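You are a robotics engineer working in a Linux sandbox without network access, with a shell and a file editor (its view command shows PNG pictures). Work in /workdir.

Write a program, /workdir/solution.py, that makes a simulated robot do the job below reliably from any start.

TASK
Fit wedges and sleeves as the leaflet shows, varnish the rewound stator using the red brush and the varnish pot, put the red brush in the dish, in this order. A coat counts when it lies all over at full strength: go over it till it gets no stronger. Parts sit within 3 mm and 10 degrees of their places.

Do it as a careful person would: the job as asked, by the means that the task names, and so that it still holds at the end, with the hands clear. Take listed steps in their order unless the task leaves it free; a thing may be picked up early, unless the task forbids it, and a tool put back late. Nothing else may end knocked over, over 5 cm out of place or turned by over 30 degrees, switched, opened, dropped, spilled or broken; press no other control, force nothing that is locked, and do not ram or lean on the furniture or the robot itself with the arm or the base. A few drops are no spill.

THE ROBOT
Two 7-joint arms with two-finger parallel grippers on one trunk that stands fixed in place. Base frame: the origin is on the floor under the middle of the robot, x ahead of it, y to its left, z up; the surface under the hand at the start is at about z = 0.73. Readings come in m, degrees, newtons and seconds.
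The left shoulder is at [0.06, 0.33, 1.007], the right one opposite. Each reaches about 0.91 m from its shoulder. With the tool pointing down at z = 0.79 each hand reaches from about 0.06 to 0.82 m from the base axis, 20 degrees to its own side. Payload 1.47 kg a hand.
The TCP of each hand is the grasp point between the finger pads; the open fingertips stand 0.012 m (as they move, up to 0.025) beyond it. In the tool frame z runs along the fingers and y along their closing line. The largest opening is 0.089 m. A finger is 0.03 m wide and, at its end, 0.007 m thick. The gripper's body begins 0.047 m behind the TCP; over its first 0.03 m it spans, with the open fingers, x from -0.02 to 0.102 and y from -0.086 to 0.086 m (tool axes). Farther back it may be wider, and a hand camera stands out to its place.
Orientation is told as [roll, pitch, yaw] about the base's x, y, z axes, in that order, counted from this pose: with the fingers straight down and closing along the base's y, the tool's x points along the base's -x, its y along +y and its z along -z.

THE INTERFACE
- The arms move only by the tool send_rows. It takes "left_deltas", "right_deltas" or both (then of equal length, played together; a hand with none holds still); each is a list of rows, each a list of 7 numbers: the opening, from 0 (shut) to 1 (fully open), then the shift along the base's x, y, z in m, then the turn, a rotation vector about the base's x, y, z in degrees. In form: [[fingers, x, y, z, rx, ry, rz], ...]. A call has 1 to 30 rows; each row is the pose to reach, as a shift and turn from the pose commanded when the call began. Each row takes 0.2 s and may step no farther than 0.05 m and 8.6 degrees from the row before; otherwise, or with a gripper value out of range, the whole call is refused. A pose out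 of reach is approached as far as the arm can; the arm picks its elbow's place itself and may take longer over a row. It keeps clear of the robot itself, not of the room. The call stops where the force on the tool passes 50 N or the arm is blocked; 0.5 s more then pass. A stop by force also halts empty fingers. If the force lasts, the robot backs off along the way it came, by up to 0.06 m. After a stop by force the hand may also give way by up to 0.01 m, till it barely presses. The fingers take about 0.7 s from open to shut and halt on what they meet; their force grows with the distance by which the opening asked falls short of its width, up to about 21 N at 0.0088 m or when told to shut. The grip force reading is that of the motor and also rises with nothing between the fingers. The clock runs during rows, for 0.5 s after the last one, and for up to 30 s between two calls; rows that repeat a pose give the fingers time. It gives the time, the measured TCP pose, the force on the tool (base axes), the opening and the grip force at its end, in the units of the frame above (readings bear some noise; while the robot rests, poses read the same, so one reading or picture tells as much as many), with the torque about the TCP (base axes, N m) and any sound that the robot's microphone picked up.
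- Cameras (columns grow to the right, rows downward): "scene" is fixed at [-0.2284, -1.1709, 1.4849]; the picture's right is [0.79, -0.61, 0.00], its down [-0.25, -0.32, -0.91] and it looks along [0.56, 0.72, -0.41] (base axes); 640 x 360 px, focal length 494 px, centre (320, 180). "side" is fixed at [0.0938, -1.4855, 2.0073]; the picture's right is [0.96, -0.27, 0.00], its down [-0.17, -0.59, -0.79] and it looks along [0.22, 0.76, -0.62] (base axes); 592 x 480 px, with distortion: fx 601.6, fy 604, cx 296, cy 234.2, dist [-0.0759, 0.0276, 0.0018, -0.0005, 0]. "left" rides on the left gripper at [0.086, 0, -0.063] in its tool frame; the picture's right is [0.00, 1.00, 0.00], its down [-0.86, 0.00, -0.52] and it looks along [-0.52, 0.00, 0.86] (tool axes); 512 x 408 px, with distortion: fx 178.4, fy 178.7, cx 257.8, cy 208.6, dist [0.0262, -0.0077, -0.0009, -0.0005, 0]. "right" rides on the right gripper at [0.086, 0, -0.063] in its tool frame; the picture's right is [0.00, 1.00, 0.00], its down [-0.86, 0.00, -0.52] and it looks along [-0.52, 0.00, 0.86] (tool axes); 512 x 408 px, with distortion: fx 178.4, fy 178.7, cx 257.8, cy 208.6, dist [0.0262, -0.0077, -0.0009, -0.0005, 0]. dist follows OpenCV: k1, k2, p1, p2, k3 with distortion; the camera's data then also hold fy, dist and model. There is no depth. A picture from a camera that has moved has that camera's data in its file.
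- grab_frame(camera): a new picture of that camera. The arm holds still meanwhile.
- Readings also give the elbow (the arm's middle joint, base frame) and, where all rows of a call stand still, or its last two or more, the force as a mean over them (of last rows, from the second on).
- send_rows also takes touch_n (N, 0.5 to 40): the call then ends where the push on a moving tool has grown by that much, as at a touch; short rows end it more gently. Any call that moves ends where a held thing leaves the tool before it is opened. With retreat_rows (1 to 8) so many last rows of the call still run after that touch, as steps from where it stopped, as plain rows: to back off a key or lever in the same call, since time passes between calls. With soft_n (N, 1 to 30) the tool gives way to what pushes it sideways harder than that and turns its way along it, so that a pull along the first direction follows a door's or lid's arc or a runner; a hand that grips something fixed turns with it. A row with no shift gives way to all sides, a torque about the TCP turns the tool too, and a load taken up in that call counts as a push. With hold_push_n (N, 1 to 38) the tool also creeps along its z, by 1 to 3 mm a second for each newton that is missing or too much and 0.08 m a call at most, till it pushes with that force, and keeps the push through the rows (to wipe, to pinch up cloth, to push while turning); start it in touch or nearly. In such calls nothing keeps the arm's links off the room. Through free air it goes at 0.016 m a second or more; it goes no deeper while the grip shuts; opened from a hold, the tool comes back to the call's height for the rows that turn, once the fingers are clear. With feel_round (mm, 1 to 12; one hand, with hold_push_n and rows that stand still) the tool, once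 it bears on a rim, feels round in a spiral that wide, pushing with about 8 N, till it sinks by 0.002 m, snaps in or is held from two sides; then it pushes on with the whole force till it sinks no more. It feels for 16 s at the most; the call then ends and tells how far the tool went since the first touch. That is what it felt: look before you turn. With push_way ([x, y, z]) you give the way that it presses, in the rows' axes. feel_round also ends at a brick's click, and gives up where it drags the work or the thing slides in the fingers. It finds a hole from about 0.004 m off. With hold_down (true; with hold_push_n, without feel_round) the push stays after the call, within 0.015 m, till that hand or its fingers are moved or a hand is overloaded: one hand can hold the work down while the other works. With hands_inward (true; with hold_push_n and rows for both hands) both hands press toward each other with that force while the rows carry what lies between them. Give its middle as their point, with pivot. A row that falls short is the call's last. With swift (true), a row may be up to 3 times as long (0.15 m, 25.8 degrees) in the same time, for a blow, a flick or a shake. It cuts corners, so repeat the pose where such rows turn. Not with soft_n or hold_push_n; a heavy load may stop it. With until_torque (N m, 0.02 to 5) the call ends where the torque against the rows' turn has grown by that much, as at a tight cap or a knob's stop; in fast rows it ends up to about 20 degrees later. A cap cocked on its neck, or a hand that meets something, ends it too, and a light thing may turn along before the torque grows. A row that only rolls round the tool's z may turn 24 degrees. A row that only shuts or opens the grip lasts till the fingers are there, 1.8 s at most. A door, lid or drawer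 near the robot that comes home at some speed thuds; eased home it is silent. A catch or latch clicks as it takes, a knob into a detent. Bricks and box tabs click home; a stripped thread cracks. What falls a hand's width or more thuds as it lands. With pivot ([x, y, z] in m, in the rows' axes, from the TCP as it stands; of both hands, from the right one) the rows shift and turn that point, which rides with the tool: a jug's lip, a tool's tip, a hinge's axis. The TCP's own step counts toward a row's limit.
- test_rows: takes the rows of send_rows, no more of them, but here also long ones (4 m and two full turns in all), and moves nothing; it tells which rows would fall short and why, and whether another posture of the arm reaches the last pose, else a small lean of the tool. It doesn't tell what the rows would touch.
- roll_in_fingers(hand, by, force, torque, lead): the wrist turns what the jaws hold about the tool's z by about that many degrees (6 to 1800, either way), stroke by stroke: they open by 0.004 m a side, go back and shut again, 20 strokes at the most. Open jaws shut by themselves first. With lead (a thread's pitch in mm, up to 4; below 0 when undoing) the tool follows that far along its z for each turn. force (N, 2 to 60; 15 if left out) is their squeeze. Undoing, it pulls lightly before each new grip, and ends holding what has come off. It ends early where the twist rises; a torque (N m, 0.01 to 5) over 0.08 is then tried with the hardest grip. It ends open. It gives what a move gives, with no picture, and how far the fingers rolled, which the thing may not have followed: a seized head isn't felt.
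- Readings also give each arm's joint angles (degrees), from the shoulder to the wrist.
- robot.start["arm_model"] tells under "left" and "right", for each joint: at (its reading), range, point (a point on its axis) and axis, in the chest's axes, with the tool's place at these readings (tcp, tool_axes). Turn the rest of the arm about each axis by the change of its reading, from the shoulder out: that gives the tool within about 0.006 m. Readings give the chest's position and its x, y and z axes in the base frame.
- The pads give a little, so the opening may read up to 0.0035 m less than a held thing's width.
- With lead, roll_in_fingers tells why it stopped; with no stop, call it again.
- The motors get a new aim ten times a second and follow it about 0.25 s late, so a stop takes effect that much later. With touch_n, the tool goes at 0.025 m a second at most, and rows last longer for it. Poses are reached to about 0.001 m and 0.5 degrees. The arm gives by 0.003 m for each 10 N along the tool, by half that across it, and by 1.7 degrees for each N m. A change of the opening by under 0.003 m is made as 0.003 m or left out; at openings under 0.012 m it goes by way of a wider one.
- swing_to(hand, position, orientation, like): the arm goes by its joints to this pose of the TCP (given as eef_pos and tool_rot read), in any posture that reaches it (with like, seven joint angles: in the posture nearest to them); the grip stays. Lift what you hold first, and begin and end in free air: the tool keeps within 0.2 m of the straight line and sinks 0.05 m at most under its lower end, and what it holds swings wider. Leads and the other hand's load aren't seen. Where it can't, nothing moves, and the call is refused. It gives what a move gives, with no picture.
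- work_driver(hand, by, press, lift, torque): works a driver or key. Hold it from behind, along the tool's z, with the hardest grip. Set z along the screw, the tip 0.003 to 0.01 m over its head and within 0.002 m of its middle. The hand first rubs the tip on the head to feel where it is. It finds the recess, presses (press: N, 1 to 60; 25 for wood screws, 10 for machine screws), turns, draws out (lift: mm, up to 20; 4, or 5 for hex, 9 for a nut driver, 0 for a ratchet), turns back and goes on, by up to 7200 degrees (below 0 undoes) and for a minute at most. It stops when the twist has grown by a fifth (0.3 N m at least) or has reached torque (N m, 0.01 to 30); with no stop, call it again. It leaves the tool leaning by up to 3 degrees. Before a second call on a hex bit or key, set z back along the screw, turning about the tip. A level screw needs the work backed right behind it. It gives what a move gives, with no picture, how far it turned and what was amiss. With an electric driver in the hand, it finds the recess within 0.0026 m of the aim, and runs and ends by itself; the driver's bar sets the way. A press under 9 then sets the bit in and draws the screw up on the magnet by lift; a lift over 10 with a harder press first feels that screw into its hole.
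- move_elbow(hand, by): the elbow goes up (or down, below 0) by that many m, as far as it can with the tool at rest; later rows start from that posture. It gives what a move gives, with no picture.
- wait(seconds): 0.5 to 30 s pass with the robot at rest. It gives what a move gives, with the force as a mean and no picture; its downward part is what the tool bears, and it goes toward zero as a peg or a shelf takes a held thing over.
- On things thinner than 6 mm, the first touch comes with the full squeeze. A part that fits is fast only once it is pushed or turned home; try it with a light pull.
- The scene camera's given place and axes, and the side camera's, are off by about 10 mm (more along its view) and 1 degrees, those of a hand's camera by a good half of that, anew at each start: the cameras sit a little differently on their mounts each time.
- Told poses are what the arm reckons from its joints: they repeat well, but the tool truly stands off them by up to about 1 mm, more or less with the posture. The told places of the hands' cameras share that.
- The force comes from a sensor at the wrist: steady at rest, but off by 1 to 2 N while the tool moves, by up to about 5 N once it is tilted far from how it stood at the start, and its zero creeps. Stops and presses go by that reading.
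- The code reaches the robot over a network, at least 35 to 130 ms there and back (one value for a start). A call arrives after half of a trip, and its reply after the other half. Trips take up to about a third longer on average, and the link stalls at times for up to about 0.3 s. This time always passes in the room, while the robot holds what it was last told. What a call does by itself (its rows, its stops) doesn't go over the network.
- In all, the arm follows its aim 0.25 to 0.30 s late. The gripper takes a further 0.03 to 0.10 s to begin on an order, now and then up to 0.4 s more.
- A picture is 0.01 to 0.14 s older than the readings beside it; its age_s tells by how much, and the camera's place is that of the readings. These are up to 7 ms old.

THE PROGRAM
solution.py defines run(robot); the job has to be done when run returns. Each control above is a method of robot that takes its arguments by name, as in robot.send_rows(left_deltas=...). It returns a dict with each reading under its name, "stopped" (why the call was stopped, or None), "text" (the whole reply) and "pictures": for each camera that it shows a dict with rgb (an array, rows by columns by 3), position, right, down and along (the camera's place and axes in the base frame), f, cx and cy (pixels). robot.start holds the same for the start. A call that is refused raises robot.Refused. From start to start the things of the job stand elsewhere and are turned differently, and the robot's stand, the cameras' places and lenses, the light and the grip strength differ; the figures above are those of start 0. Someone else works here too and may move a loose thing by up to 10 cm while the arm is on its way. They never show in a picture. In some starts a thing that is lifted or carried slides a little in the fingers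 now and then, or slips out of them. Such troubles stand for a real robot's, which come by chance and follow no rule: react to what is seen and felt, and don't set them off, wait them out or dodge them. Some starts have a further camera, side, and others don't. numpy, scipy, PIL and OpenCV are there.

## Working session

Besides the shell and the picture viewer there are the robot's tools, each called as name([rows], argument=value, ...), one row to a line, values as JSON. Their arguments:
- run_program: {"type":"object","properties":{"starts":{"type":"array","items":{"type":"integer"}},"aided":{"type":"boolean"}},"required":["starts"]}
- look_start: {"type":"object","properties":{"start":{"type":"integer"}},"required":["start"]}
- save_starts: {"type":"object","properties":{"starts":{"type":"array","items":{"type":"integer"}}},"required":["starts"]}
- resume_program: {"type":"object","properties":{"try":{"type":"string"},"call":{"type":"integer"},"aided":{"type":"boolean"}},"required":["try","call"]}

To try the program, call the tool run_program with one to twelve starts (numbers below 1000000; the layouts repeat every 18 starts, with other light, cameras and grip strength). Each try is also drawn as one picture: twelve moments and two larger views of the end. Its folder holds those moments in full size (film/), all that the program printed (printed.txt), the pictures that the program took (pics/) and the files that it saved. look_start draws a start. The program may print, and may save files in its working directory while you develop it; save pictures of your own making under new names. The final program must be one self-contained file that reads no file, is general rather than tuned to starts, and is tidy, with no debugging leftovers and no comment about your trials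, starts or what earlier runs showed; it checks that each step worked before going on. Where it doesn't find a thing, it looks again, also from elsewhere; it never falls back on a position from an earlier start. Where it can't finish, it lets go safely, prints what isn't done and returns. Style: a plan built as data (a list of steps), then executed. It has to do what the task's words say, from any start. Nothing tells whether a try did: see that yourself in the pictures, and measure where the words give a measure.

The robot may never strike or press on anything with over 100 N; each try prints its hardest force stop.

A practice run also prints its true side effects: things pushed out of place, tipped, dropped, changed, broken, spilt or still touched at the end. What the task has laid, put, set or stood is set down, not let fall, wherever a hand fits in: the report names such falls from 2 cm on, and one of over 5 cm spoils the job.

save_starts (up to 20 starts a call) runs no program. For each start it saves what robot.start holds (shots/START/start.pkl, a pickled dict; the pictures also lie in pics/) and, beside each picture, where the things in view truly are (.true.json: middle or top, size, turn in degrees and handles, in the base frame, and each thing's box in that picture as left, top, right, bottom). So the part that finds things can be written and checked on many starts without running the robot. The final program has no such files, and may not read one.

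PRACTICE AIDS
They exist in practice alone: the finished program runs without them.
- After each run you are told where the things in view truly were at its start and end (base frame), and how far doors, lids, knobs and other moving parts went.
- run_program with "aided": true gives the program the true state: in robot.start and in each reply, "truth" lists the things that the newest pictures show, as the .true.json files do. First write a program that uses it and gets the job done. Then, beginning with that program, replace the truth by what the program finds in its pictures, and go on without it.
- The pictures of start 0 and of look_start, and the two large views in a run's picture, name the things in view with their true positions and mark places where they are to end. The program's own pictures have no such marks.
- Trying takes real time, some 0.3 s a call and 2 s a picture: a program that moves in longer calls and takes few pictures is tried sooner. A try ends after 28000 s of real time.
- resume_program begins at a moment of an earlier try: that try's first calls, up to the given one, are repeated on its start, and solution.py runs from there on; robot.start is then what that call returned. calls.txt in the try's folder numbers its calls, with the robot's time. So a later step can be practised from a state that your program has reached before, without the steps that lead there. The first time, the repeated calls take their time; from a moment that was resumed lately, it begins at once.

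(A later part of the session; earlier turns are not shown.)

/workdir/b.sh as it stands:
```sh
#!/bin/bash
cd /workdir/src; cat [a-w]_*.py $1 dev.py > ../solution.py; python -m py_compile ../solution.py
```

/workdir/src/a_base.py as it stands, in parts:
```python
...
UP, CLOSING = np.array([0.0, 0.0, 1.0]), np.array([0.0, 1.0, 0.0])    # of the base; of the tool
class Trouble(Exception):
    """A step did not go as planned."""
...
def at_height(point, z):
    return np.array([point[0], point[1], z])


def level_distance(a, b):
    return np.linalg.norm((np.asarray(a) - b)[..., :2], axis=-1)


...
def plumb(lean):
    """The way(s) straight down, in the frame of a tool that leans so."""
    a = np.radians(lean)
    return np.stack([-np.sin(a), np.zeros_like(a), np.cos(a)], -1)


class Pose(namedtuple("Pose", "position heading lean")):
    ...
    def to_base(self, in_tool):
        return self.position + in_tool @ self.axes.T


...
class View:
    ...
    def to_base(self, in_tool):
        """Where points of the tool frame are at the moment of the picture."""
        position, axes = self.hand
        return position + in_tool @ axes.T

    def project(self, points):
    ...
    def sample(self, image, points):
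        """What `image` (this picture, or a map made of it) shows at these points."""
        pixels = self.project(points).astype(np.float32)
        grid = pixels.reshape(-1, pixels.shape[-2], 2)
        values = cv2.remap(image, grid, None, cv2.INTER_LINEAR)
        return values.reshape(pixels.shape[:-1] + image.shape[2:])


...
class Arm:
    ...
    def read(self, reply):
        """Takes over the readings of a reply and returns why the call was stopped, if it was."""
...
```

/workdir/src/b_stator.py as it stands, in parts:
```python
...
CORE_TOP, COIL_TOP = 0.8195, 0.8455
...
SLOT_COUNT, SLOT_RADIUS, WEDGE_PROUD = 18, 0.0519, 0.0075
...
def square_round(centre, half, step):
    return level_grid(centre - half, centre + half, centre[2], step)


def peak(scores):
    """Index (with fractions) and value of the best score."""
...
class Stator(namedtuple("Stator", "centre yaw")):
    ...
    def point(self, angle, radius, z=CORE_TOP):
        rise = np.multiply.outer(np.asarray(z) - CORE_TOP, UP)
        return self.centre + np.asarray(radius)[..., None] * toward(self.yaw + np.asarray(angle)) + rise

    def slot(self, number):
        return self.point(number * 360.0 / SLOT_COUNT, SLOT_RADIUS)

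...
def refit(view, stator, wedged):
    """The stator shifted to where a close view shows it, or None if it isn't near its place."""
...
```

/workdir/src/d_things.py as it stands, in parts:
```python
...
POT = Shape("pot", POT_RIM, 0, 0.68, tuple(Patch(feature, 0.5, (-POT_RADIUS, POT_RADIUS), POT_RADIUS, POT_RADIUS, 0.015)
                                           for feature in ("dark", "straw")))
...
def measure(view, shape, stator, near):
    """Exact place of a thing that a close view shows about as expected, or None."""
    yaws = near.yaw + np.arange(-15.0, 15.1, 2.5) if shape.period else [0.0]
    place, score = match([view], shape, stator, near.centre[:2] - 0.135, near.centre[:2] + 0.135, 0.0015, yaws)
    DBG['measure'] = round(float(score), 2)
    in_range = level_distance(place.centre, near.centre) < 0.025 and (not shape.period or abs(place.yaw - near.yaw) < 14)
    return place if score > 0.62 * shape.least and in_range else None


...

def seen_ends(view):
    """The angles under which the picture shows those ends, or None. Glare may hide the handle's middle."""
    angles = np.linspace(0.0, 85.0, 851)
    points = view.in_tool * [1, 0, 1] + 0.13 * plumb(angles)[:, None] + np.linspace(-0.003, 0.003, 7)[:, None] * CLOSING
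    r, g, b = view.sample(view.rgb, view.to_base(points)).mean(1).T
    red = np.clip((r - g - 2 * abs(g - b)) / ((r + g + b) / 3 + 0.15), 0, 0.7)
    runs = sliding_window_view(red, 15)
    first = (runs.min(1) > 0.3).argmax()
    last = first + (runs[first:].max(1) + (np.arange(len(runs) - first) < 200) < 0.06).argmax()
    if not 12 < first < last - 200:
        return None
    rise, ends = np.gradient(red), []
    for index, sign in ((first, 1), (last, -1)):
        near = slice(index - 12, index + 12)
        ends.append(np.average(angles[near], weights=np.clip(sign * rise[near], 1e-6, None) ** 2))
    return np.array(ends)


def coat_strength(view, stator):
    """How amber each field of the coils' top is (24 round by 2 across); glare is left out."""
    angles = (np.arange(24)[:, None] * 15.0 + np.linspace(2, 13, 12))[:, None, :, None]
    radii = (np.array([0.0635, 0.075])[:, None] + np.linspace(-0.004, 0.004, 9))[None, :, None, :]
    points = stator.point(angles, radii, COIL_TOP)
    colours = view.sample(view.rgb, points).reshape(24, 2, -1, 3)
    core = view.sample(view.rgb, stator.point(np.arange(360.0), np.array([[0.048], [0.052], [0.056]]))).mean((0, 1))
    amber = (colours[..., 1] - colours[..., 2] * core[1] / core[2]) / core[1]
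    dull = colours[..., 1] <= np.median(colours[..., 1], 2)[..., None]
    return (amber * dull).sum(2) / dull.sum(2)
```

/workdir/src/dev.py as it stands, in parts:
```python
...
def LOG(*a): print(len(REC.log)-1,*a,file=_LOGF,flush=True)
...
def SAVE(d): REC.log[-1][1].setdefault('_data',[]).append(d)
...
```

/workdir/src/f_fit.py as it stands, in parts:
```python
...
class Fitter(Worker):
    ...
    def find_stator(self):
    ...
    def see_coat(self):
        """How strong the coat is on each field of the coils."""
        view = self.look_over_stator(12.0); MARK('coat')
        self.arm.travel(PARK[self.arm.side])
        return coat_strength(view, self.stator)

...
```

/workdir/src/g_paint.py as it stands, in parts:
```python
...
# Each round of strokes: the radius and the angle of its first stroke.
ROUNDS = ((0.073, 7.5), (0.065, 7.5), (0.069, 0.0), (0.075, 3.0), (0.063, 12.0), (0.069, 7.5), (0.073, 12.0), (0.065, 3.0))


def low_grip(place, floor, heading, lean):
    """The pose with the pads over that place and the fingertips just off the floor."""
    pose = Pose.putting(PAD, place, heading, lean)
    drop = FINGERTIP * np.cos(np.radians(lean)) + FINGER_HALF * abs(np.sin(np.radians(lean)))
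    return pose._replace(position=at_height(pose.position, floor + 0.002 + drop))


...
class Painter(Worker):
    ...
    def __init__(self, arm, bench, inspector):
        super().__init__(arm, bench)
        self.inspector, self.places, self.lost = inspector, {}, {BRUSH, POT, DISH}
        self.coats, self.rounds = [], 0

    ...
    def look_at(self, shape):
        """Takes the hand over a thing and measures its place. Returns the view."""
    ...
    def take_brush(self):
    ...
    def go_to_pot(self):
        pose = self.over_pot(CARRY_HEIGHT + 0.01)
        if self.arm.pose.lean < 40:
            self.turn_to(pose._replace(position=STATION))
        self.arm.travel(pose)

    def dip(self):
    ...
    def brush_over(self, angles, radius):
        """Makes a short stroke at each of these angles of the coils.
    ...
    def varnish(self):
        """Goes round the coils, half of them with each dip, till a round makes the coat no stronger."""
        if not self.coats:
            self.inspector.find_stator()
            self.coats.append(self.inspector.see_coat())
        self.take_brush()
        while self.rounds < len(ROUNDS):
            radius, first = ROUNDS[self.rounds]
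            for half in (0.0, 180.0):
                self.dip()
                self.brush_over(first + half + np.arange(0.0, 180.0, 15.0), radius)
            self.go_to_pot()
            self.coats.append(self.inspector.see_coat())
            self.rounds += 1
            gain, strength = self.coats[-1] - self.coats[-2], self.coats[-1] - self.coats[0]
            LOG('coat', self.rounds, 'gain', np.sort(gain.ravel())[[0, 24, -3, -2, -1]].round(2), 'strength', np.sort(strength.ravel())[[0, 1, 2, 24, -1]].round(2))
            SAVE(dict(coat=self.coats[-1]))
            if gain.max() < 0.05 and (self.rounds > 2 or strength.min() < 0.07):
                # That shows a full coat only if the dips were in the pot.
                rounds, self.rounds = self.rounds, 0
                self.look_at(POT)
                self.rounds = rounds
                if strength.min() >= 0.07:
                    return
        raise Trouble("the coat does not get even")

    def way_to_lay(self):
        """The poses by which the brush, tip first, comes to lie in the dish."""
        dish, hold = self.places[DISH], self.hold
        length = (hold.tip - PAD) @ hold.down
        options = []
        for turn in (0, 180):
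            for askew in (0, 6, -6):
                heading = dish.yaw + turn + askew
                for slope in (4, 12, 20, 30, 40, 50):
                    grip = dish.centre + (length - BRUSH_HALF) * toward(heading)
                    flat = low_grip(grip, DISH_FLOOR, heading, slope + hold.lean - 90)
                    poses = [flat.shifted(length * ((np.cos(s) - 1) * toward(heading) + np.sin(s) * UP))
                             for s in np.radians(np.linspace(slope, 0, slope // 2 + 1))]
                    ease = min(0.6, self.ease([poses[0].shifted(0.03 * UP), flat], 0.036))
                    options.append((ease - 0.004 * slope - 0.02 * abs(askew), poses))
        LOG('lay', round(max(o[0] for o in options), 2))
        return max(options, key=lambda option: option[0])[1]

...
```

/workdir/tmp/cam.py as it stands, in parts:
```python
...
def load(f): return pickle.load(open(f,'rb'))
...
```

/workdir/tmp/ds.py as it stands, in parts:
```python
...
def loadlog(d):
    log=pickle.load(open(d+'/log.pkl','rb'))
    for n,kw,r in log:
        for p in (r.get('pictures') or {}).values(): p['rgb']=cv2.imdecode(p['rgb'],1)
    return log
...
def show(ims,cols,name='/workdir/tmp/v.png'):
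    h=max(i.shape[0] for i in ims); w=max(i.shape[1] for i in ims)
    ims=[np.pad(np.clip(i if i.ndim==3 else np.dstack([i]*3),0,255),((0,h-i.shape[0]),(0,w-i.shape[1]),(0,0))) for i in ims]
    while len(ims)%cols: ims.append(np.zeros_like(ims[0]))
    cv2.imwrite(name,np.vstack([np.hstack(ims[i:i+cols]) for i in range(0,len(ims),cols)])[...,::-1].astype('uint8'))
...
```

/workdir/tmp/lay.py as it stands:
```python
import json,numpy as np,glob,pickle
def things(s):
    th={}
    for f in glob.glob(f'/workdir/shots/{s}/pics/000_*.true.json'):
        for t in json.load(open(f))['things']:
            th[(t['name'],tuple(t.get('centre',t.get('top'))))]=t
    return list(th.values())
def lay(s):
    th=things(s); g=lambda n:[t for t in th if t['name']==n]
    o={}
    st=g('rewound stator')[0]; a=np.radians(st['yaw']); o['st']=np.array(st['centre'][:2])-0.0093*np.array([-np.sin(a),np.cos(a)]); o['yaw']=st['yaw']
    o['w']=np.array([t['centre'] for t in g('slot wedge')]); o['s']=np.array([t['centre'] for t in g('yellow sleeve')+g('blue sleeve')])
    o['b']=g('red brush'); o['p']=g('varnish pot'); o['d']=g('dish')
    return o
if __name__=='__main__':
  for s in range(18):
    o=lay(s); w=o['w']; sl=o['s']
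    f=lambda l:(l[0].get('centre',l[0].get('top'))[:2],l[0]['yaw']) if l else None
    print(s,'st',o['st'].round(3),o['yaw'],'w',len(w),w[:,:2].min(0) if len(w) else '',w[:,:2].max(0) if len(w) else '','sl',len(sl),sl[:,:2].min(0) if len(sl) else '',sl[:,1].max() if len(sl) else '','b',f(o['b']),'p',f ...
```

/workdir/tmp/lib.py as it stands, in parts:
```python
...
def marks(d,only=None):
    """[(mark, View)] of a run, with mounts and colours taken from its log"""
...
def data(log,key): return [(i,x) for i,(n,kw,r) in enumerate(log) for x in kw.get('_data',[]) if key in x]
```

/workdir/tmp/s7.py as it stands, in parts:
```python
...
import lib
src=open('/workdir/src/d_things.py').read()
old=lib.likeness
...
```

```bash
cd /workdir/tmp; cat > s9.py <<'E'
from lib import *
ims=[]
for d in sys.argv[1:]:
    M,st,log=marks(d,('coat',))
    row=[]; C=[x['coat'] for i,x in data(log,'coat')]
    c0=coat_strength(M[0][1],st); S=C[-1]-c0; k,j=np.unravel_index(S.argmin(),S.shape)
    for m,v in M[:4]:
        g=square_round(at_height(st.centre,COIL_TOP),.098,.00055)
        im=np.clip(v.sample(v.p['rgb'],g),0,255)[:356,:356].copy()
        p=(st.point(k*15+7.5,(.0635,.075)[j])-g[0,0])/.00055
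        cv2.circle(im,(int(p[1]),int(p[0])),22,(0,255,0),1)
        row.append(im)
    ims.append(np.hstack(row))
cv2.imwrite('v2.png',np.vstack(ims)[...,::-1].astype(np.uint8))
E
python s9.py ../runs/028_start{219,227,232,233}; grep -A24 "held" ../runs/028_start227/log.txt | cut -c1-120
```

```text
680 held along -1.9 side -0.3 y -0.7 tilt 0 expect 0
680 upright [ 0.58 78.28 90.  ]
691 hold [32.4 63.6] 90.7 [-124.5   -0.    18.4]
691 upright [ 0.58 78.28 90.72]
694 hold [32.8 63.4] 90.1 [-125.3   -0.    19.8]
694 upright [ 0.58 78.28 90.07]
700 hold [32.6 63.5] 90.3 [-124.7   -0.    19.4]
701 dipped along -0.4 side 0.4 y 0.1 tilt 90 expect 90
702 upright [ 0.45 73.45 90.27]
708 hold [32.7 63.4] 89.9 [-125.2   -0.    20.2]
721 touch 10 -1.6 -0.8 [-0.1  0.4  1.8]
733 strokes 3.6 3.5 3.0 2.8 3.0 3.0 2.8 2.6 2.7 2.7 2.6 2.6 [ 0.   0.3 -0.3]
736 hold [32.5 63.7] 91.0 [-124.8   -0.    17.7]
737 painted along -1.5 side 0.8 y 0.1 tilt 89 expect 89
737 upright [ 0.58 78.28 91.04]
742 hold [32.5 63.7] 91.1 [-124.9   -0.    17.6]
742 upright [ 0.58 78.28 91.1 ]
745 hold [32.8 63.7] 90.7 [-125.1   -0.    18.5]
745 upright [ 0.58 78.28 90.66]
751 hold [32.4 63.7] 91.0 [-124.2   -0.    17.7]
752 dipped along -0.2 side 0.5 y 0.3 tilt 90 expect 90
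753 upright [ 0.39 77.02 91.04]
759 hold [32.6 66.7] 99.0 [-124.5   -0.    -0.2]
772 touch 10 -1.2 -0.8 [0.2 0.7 1.1]
784 strokes 2.6 0.9 -0.3 -0.1 -0.2 0.1 0.0 -0.1 4.6 4.5 4.8 4.6 [-1.   2.4 -0.6]
```

View /workdir/tmp/v2.png

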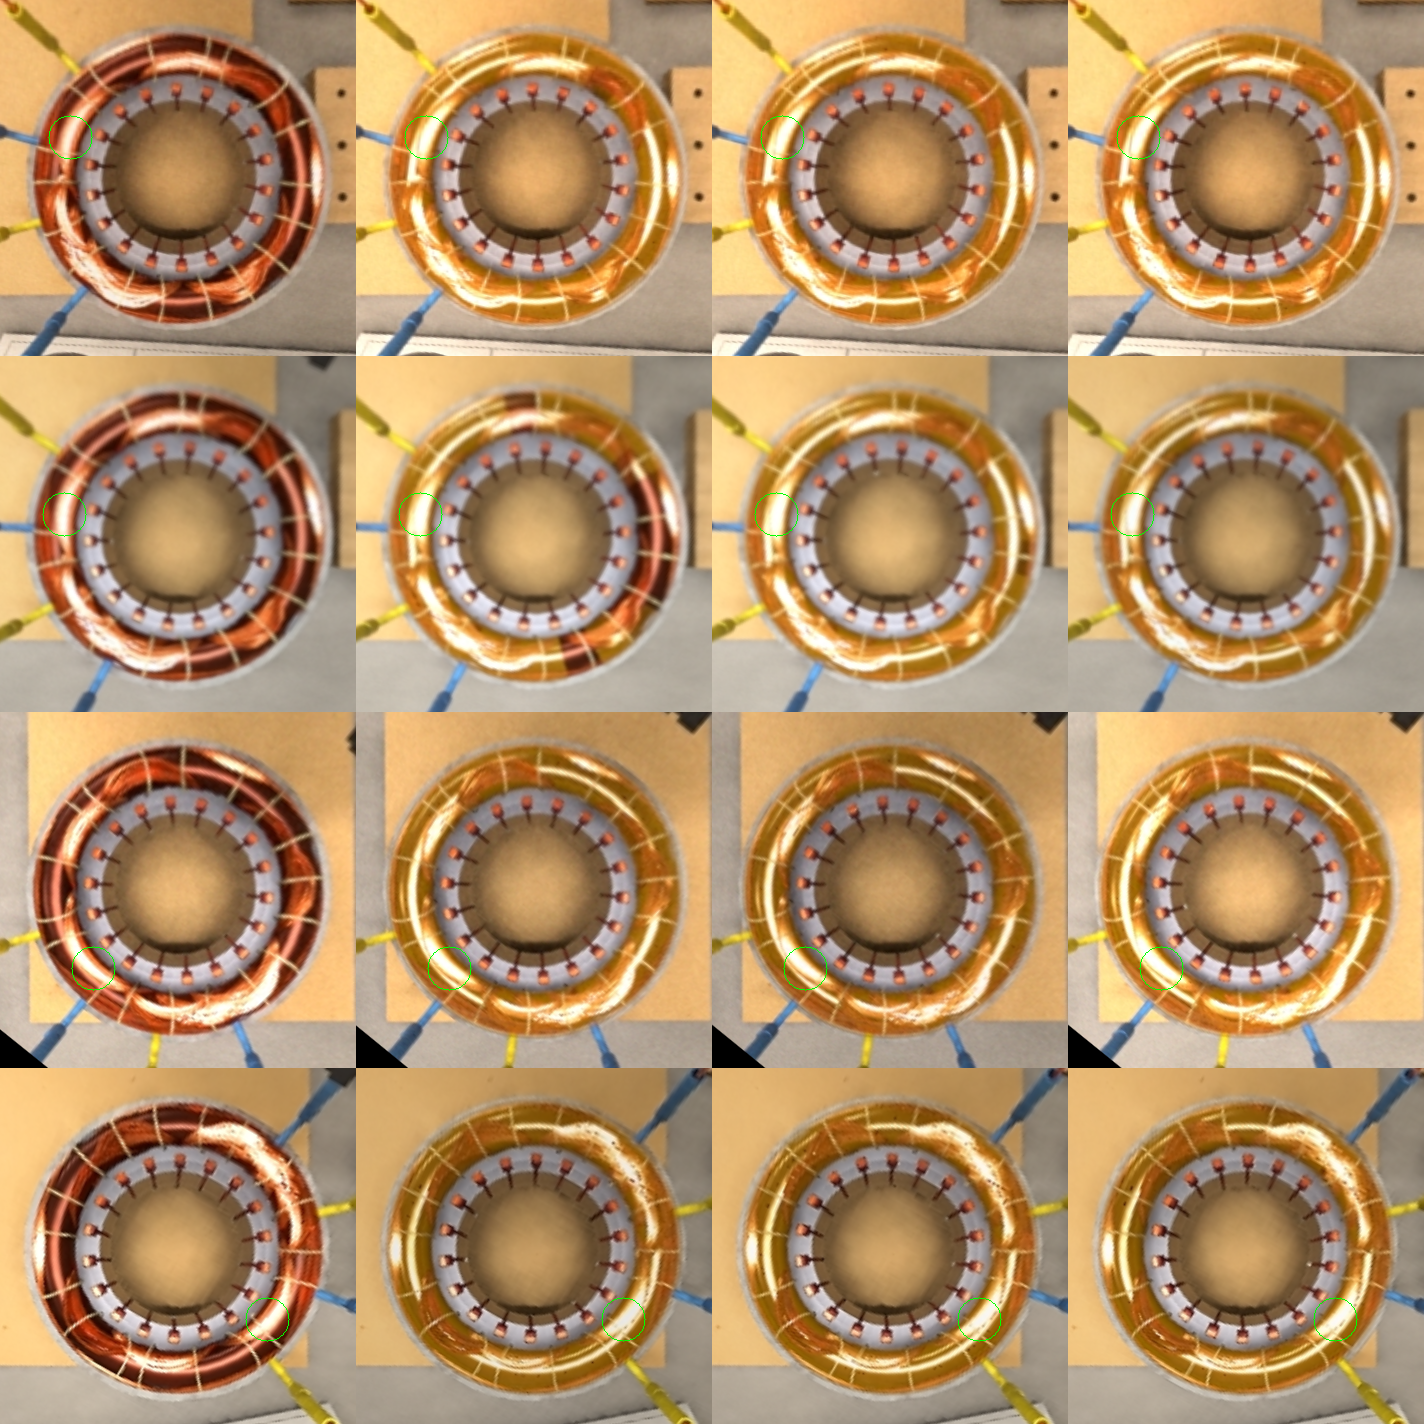

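```bash
cd /workdir/tmp; cat > s12.py <<'E'
from lib import *
S=[];C=[]
for d in sorted(glob.glob('/workdir/runs/02[78]*')):
    M,st,log=marks(d,('coat','highpot','overpot','dipped','hover','painted'))
    cs=[]
    for m,v in M:
        if m.startswith('coat'):
            s2=refit(v,st,set(range(18))) or st
            angles = (np.arange(24)[:, None] * 15.0 + np.linspace(2, 13, 12))[:, None, :, None]
            radii = (np.array([0.0635, 0.075])[:, None] + np.linspace(-0.004, 0.004, 9))[None, :, None, :]
            pts=s2.point(angles, radii, COIL_TOP)
            core = v.sample(v.rgb, s2.point(np.arange(360.0), np.array([[0.048], [0.052], [0.056]]))).mean((0, 1))
            cs.append((v.sample(v.rgb,pts).reshape(24,2,-1,3),core))
        else:
            angles = np.linspace(0.0, 85.0, 851)
            points = v.in_tool * [1, 0, 1] + 0.13 * plumb(angles)[:, None] + np.linspace(-0.003, 0.003, 7)[:, None] * CLOSING
            S.append((d[-3:],v.p['call'],v.sample(v.rgb, v.to_base(points)).mean(1)))
    if cs: C.append((d[-3:],cs))
pickle.dump((S,C),open('sc.pkl','wb')); print(len(S),len(C))
E
time python s12.py; cat > s13.py <<'E'
from lib import *
S,C=pickle.load(open('sc.pkl','rb'))
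angles = np.linspace(0.0, 85.0, 851)
def ends(rgb):
    r,g,b=rgb.T
    red = np.clip((r - g - 2 * abs(g - b)) / ((r + g + b) / 3 + 0.15), 0, 0.5)
    step=np.convolve(red,np.r_[np.linspace(0.1,1,20),-np.linspace(1,0.1,20)]/11,'same')
    first=(sliding_window_view(red, 15).min(1) > 0.3).argmax()
    a,up=peak(step[first-15:first+15]); b,down=peak(-step[first+200:first+450])
    return np.array([first-15+a[0]-.5,first+200+b[0]-.5])/10,up,down
R={}
for n,c,rgb in S:
    if (n,c)==('227',759):
        r,g,b=rgb.T; print(((r - g - 2 * abs(g - b)) / ((r + g + b) / 3 + 0.15))[600:720:5].round(2))
    e,up,down=ends(rgb); R.setdefault(n,[]).append([*e,up,down])
for n,r in R.items():
    r=np.array(r); print(n,abs(np.diff(r[:,:2],axis=0)).max(0).round(1),r[:,2:].min(0).round(2),end=' | ')
print()
rows=[]
for n,cs in C:
    def f(col,core):
        amber = (col[..., 1] - col[..., 2] * core[1] / core[2]) / core[1]
        dull = col[..., 1] <= np.median(col[..., 1], 2)[..., None]
        return (amber * dull).sum(2) / dull.sum(2),(col[...,2]/core[2]*dull).sum(2)/dull.sum(2)
    F=[f(*c) for c in cs]
    for i in range(3,len(F)):
        rows+=list(zip(F[i][1].ravel(),(F[i][0]-F[0][0]).ravel(),(F[i][0]-F[i-1][0]).ravel() if i>3 else np.zeros(48),F[0][1].ravel()))
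rows=np.array(rows)
for lo in np.arange(0,1.8,.15):
    s=rows[(rows[:,0]>=lo)&(rows[:,0]<lo+.15)]
    if len(s): print(round(lo,2),len(s),'strength',np.percentile(s[:,1],[0,5,50]).round(2),'gain',abs(s[:,2]).max().round(2))
E
python s13.py
```

```text
820 23
[ 0.5   0.5   0.5   0.53  0.5   0.49  0.48  0.47  0.2   0.06  0.06  0.05
  0.06  0.06 -0.05 -0.4  -0.49 -0.47 -0.46 -0.27 -0.02 -0.11  0.    0.13]
109 [0.2 0.3] [0.4 0.3] | 111 [0.7 0.2] [0.33 0.3 ] | 112 [0.3 0.2] [0.4  0.25] | 114 [1.1 0.4] [0.38 0.33] | 115 [2.4 0.7] [0.38 0.3 ] | 116 [0.8 0.3] [0.36 0.27] | 118 [1.2 0.3] [0.26 0.25] | 120 [0.7 0.3] [0.39 0.24] | 122 [0.7 0.4] [0.29 0.24] | 123 [0.9 0.3] [0.35 0.21] | 124 [1.6 0.6] [0.39 0.27] | 216 [2.  0.8] [0.39 0.22] | 218 [1.9 0.7] [0.4  0.32] | 219 [1.3 0.6] [0.31 0.29] | 221 [0.5 0.5] [0.38 0.33] | 223 [0.4 0.3] [0.4  0.28] | 225 [0.3 0.2] [0.38 0.36] | 226 [2.3 0.3] [0.16 0.28] | 227 [2.4 0.6] [0.21 0.2 ] | 229 [1.3 0.4] [0.39 0.38] | 230 [1.8 0.4] [0.25 0.19] | 232 [0.3 0.3] [0.4  0.28] | 233 [0.4 0.3] [0.4  0.26] | 
0.0 636 strength [0.21 0.28 0.43] gain 0.04
0.15 615 strength [0.17 0.22 0.33] gain 0.03
0.3 237 strength [0.14 0.2  0.28] gain 0.03
0.45 116 strength [0.17 0.21 0.28] gain 0.03
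0.6 60 strength [0.13 0.15 0.25] gain 0.03
0.75 38 strength [0.14 0.15 0.19] gain 0.04
0.9 10 strength [0.06 0.08 0.19] gain 0.03
1.05 11 strength [0.04 0.04 0.08] gain 0.08
1.2 5 strength [0.02 0.02 0.04] gain 0.02
real	0m41.770s
user	0m56.473s
sys	0m4.066s
```

```bash
cd /workdir; python - <<'E'
def sub(f,a,b,n=1):
    s=open(f).read(); assert s.count(a)>=1,(f,a); open(f,'w').write(s.replace(a,b) if n==0 else s.replace(a,b,n))
def between(f,a,b,new):
    s=open(f).read(); i=s.index(a); j=s.index(b,i) if b else len(s); open(f,'w').write(s[:i]+new+s[j:])
f='src/d_things.py'
between(f,'def seen_ends','def coat_strength','''def seen_ends(view):
    """The angles under which the picture shows those ends, or None."""
    step = 0.1
    points = view.in_tool * [1, 0, 1] + 0.13 * plumb(np.arange(0.0, 85.0, step))[:, None]
    r, g, b = view.sample(view.rgb, view.to_base(points + np.linspace(-0.003, 0.003, 7)[:, None] * CLOSING)).mean(1).T
    red = np.clip((r - g - 2 * abs(g - b)) / ((r + g + b) / 3 + 0.15), 0, 0.5)    # leaves copper and varnish out
    rise = np.convolve(red, np.append(np.linspace(0.1, 1, 20), np.linspace(-1, -0.1, 20)) / 11, "same")
    start = (sliding_window_view(red, 15).min(1) > 0.3).argmax() - 15
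    if not 0 < start < 500:
        return None
    (first, up), (last, down) = peak(rise[start:start + 70]), peak(-rise[start + 215:start + 465])
    return (start + np.append(first, last + 215) - 0.5) * step if min(up, down) > 0.12 else None


''')
between(f,'    dull = colours',None,'''    dull = colours[..., 1] <= np.median(colours[..., 1], 2)[..., None]
    amber, glare = (np.array([amber, colours[..., 2] / core[2]]) * dull).sum(-1) / dull.sum(-1)
    return np.where(glare < 0.85, amber, np.nan)
''')
sub(f,'(24 round by 2 across); glare is left out.','(24 round by 2 across); NaN where glare hides it.')
sub(f,'0.62 * shape.least','0.45 * shape.least')
E
cd tmp; cat > s14.py <<'E'
from lib import *
for d in sorted(glob.glob('/workdir/runs/02[678]*')):
    log=loadlog(d); T={t['name']:t for t in log[0][2].get('truth',[])}
    L=open(d+'/log.txt').read(); o=[]
    for n,tn in (('brush','red brush'),('pot','varnish pot'),('dish','dish')):
        l=[x for x in L.splitlines() if 'measure '+n in x]
        if l and tn in T:
            m=re.search(r'array\(\[(.*?)\]\)',l[0]); o.append(f"{n} {level_distance(np.array(m[1].split(','),float),T[tn].get('centre',T[tn].get('top')))*1000:.0f}")
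    print(d[-3:],*o,end=' | ')
E
python s14.py; cat ../runs/028_start218/printed.txt | head; ls ../runs/028_start218
```

```text
t18 brush 1 pot 1 | t29 | 109 brush 1 pot 1 dish 3 | 111 brush 1 pot 1 dish 3 | 112 brush 2 pot 3 dish 3 | 114 brush 2 pot 1 dish 6 | 115 brush 1 pot 1 | 116 brush 1 pot 1 | 118 brush 1 pot 2 dish 3 | 119 | 120 brush 1 pot 2 dish 5 | 122 brush 1 pot 1 dish 5 | 123 brush 2 pot 3 dish 2 | 124 brush 0 pot 1 dish 4 | 216 brush 2 pot 1 | 218 brush 1 pot 1 | 219 brush 2 pot 1 dish 6 | 221 brush 2 pot 2 dish 2 | 223 brush 1 pot 1 | 225 brush 2 pot 3 dish 2 | 226 brush 1 pot 4 dish 4 | 227 brush 1 pot 4 | 229 brush 1 pot 0 | 230 brush 0 pot 1 | 232 brush 1 pot 1 dish 3 | 233 brush 1 pot 4 dish 2 | Done.
calls.txt
film
film.png
log.pkl
log.txt
pics
printed.txt
solution.py
```

View /workdir/runs/028_start225/film.png

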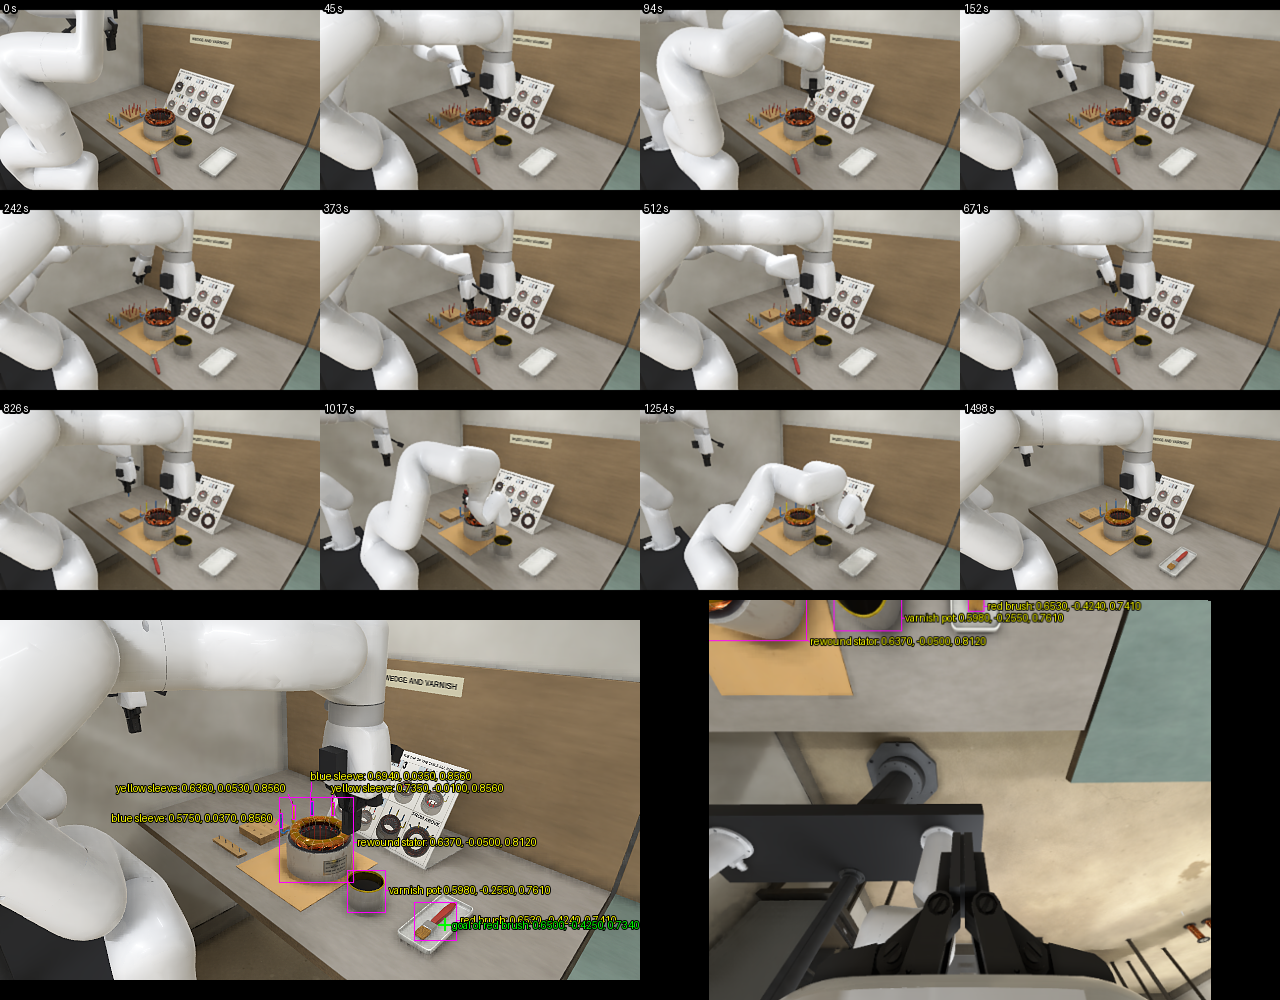

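```bash
cd /workdir/tmp; cat > s15.py <<'E'
from lib import *
ims=[]
for d in ('028_start233','028_start221'):
    M,st,log=marks('/workdir/runs/'+d)
    c=int(re.search(r'(\d+) rods yellow',open(f'/workdir/runs/{d}/log.txt').read())[1])
    c2=int(re.search(r'(\d+) --- wedge 16',open(f'/workdir/runs/{d}/log.txt').read())[1])
    cand=[]
    for m,v in M:
        if v.p['call']>c2+35:
            s=st.centre-v.position; dist=np.linalg.norm(s); ang=np.degrees(np.arccos(-s[2]/dist)); p=v.project(st.centre)
            if 60<p[0]<450 and 60<p[1]<350 and v.sample(v.clear,st.point(np.arange(0,360.,20)[None],.05)).min()>.9 and ang<50: cand.append((np.sin(np.radians(ang))/dist,v.p['call'],v))
    for sc,call,v in sorted(cand,key=lambda x:-x[0])[:2]:
        p=v.project(st.centre); k=7; h=50
        x0,y0=int(p[0])-h,int(p[1])-h
        im=cv2.resize(v.p['rgb'][y0:y0+2*h,x0:x0+2*h],None,fx=k,fy=k,interpolation=cv2.INTER_CUBIC)
        for n in range(18):
            q=(v.project(st.slot(n)+WEDGE_PROUD*UP)-[x0,y0]+.5)*k
            cv2.circle(im,(int(q[0]),int(q[1])),2,(0,255,0) if n%2 else (0,200,255),-1)
        ims.append(im)
show(ims,2,'/workdir/tmp/v2.png')
E
python s15.py
```

```text
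(no output)
```

View /workdir/tmp/v2.png

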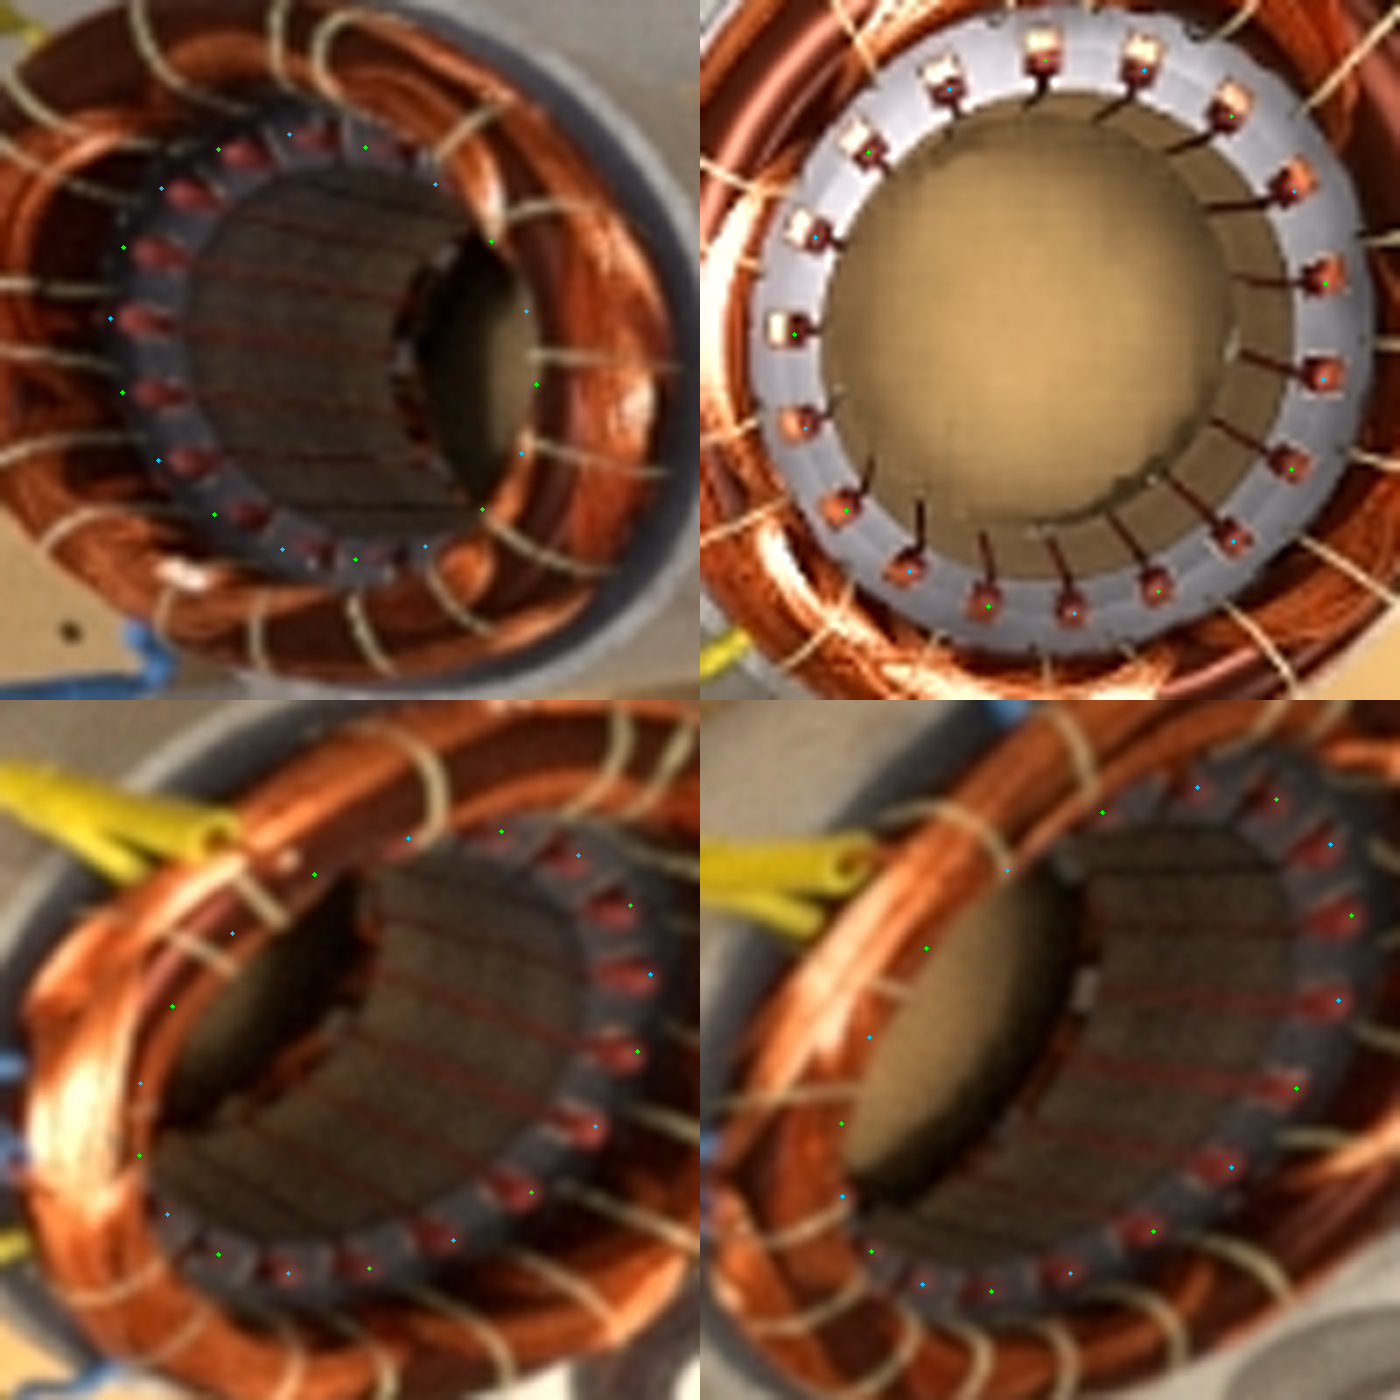

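```bash
cd /workdir; cat > tmp/ed.py <<'E'
def sub(f,a,b,n=1):
    s=open(f).read(); assert s.count(a)>=1,(f,a); open(f,'w').write(s.replace(a,b) if n==0 else s.replace(a,b,n))
def between(f,a,b,new):
    s=open(f).read(); i=s.index(a); j=s.index(b,i) if b else len(s); open(f,'w').write(s[:i]+new+s[j:])
E
PYTHONPATH=tmp python - <<'E'
from ed import *
f='src/g_paint.py'
between(f,'        if not self.coats:','    def way_to_lay','''        if self.bare is None:
            self.inspector.find_stator()
            self.bare = self.coat = self.inspector.see_coat()
        self.take_brush()
        for count, (radius, first) in enumerate(ROUNDS, 1):
            for half in (0.0, 180.0):
                self.dip()
                self.brush_over(first + half + np.arange(0.0, 180.0, 15.0), radius)
            self.go_to_pot()
            before, self.coat = self.coat, self.inspector.see_coat()
            gain, weakest = np.nanmax(self.coat - before), np.nanmin(self.coat - self.bare)
            LOG('coat', count, 'gain', gain.round(2), 'weakest', weakest.round(2), 'glare', np.isnan(self.coat - self.bare).sum())
            SAVE(dict(coat=self.coat))
            if gain < NO_GAIN and (count >= LEAST_ROUNDS or weakest < COATED):
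                self.look_at(POT)    # dips beside the pot would have added nothing either
                if weakest >= COATED:
                    return
        raise Trouble("the coat does not get even")

''')
sub(f,'self.coats, self.rounds = [], 0','self.bare, self.coat = None, None')
between(f,'ROUNDS = (','\n\ndef low_grip','''ROUNDS = ((0.073, 7.5), (0.065, 7.5), (0.069, 0.0), (0.075, 3.0), (0.063, 12.0), (0.069, 7.5))
LEAST_ROUNDS, NO_GAIN, COATED = 3, 0.05, 0.07              # the last two: rises of `coat_strength`
''')
E
./b.sh; cd tmp; python - <<'E'
from lib import *
for n in ('226','227','118'):
    M,st,log=marks(glob.glob('/workdir/runs/02[78]_start'+n)[0],('coat','highpot','overpot','dipped','hover','painted'))
    e=np.array([seen_ends(v) for m,v in M if not m.startswith('coat')]); print(n,abs(np.diff(e,axis=0)).max(0).round(1),e[0])
    c=[coat_strength(v,refit(v,st,set(range(18)))) for m,v in M if m.startswith('coat')]
    print([(np.nanmax(b-a).round(2),np.nanmin(b-c[0]).round(2)) for a,b in zip(c,c[1:])])
E
```

```text
226 [2.3 0.3] [31.46258302 63.5402914 ]
[(np.float64(0.57), np.float64(0.11)), (np.float64(0.14), np.float64(0.2)), (np.float64(0.05), np.float64(0.2)), (np.float64(0.02), np.float64(0.19))]
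227 [2.4 0.6] [32.31224699 63.59271533]
[(np.float64(0.43), np.float64(-0.01)), (np.float64(0.48), np.float64(0.14)), (np.float64(0.18), np.float64(0.15)), (np.float64(0.01), np.float64(0.14)), (np.float64(0.02), np.float64(0.14)), (np.float64(0.02), np.float64(0.15)), (np.float64(0.02), np.float64(0.13)), (np.float64(0.02), np.float64(0.15))]
118 [1.2 0.3] [30.25091968 59.98989008]
[(np.float64(0.51), np.float64(0.15)), (np.float64(0.27), np.float64(0.17)), (np.float64(0.03), np.float64(0.16))]
```

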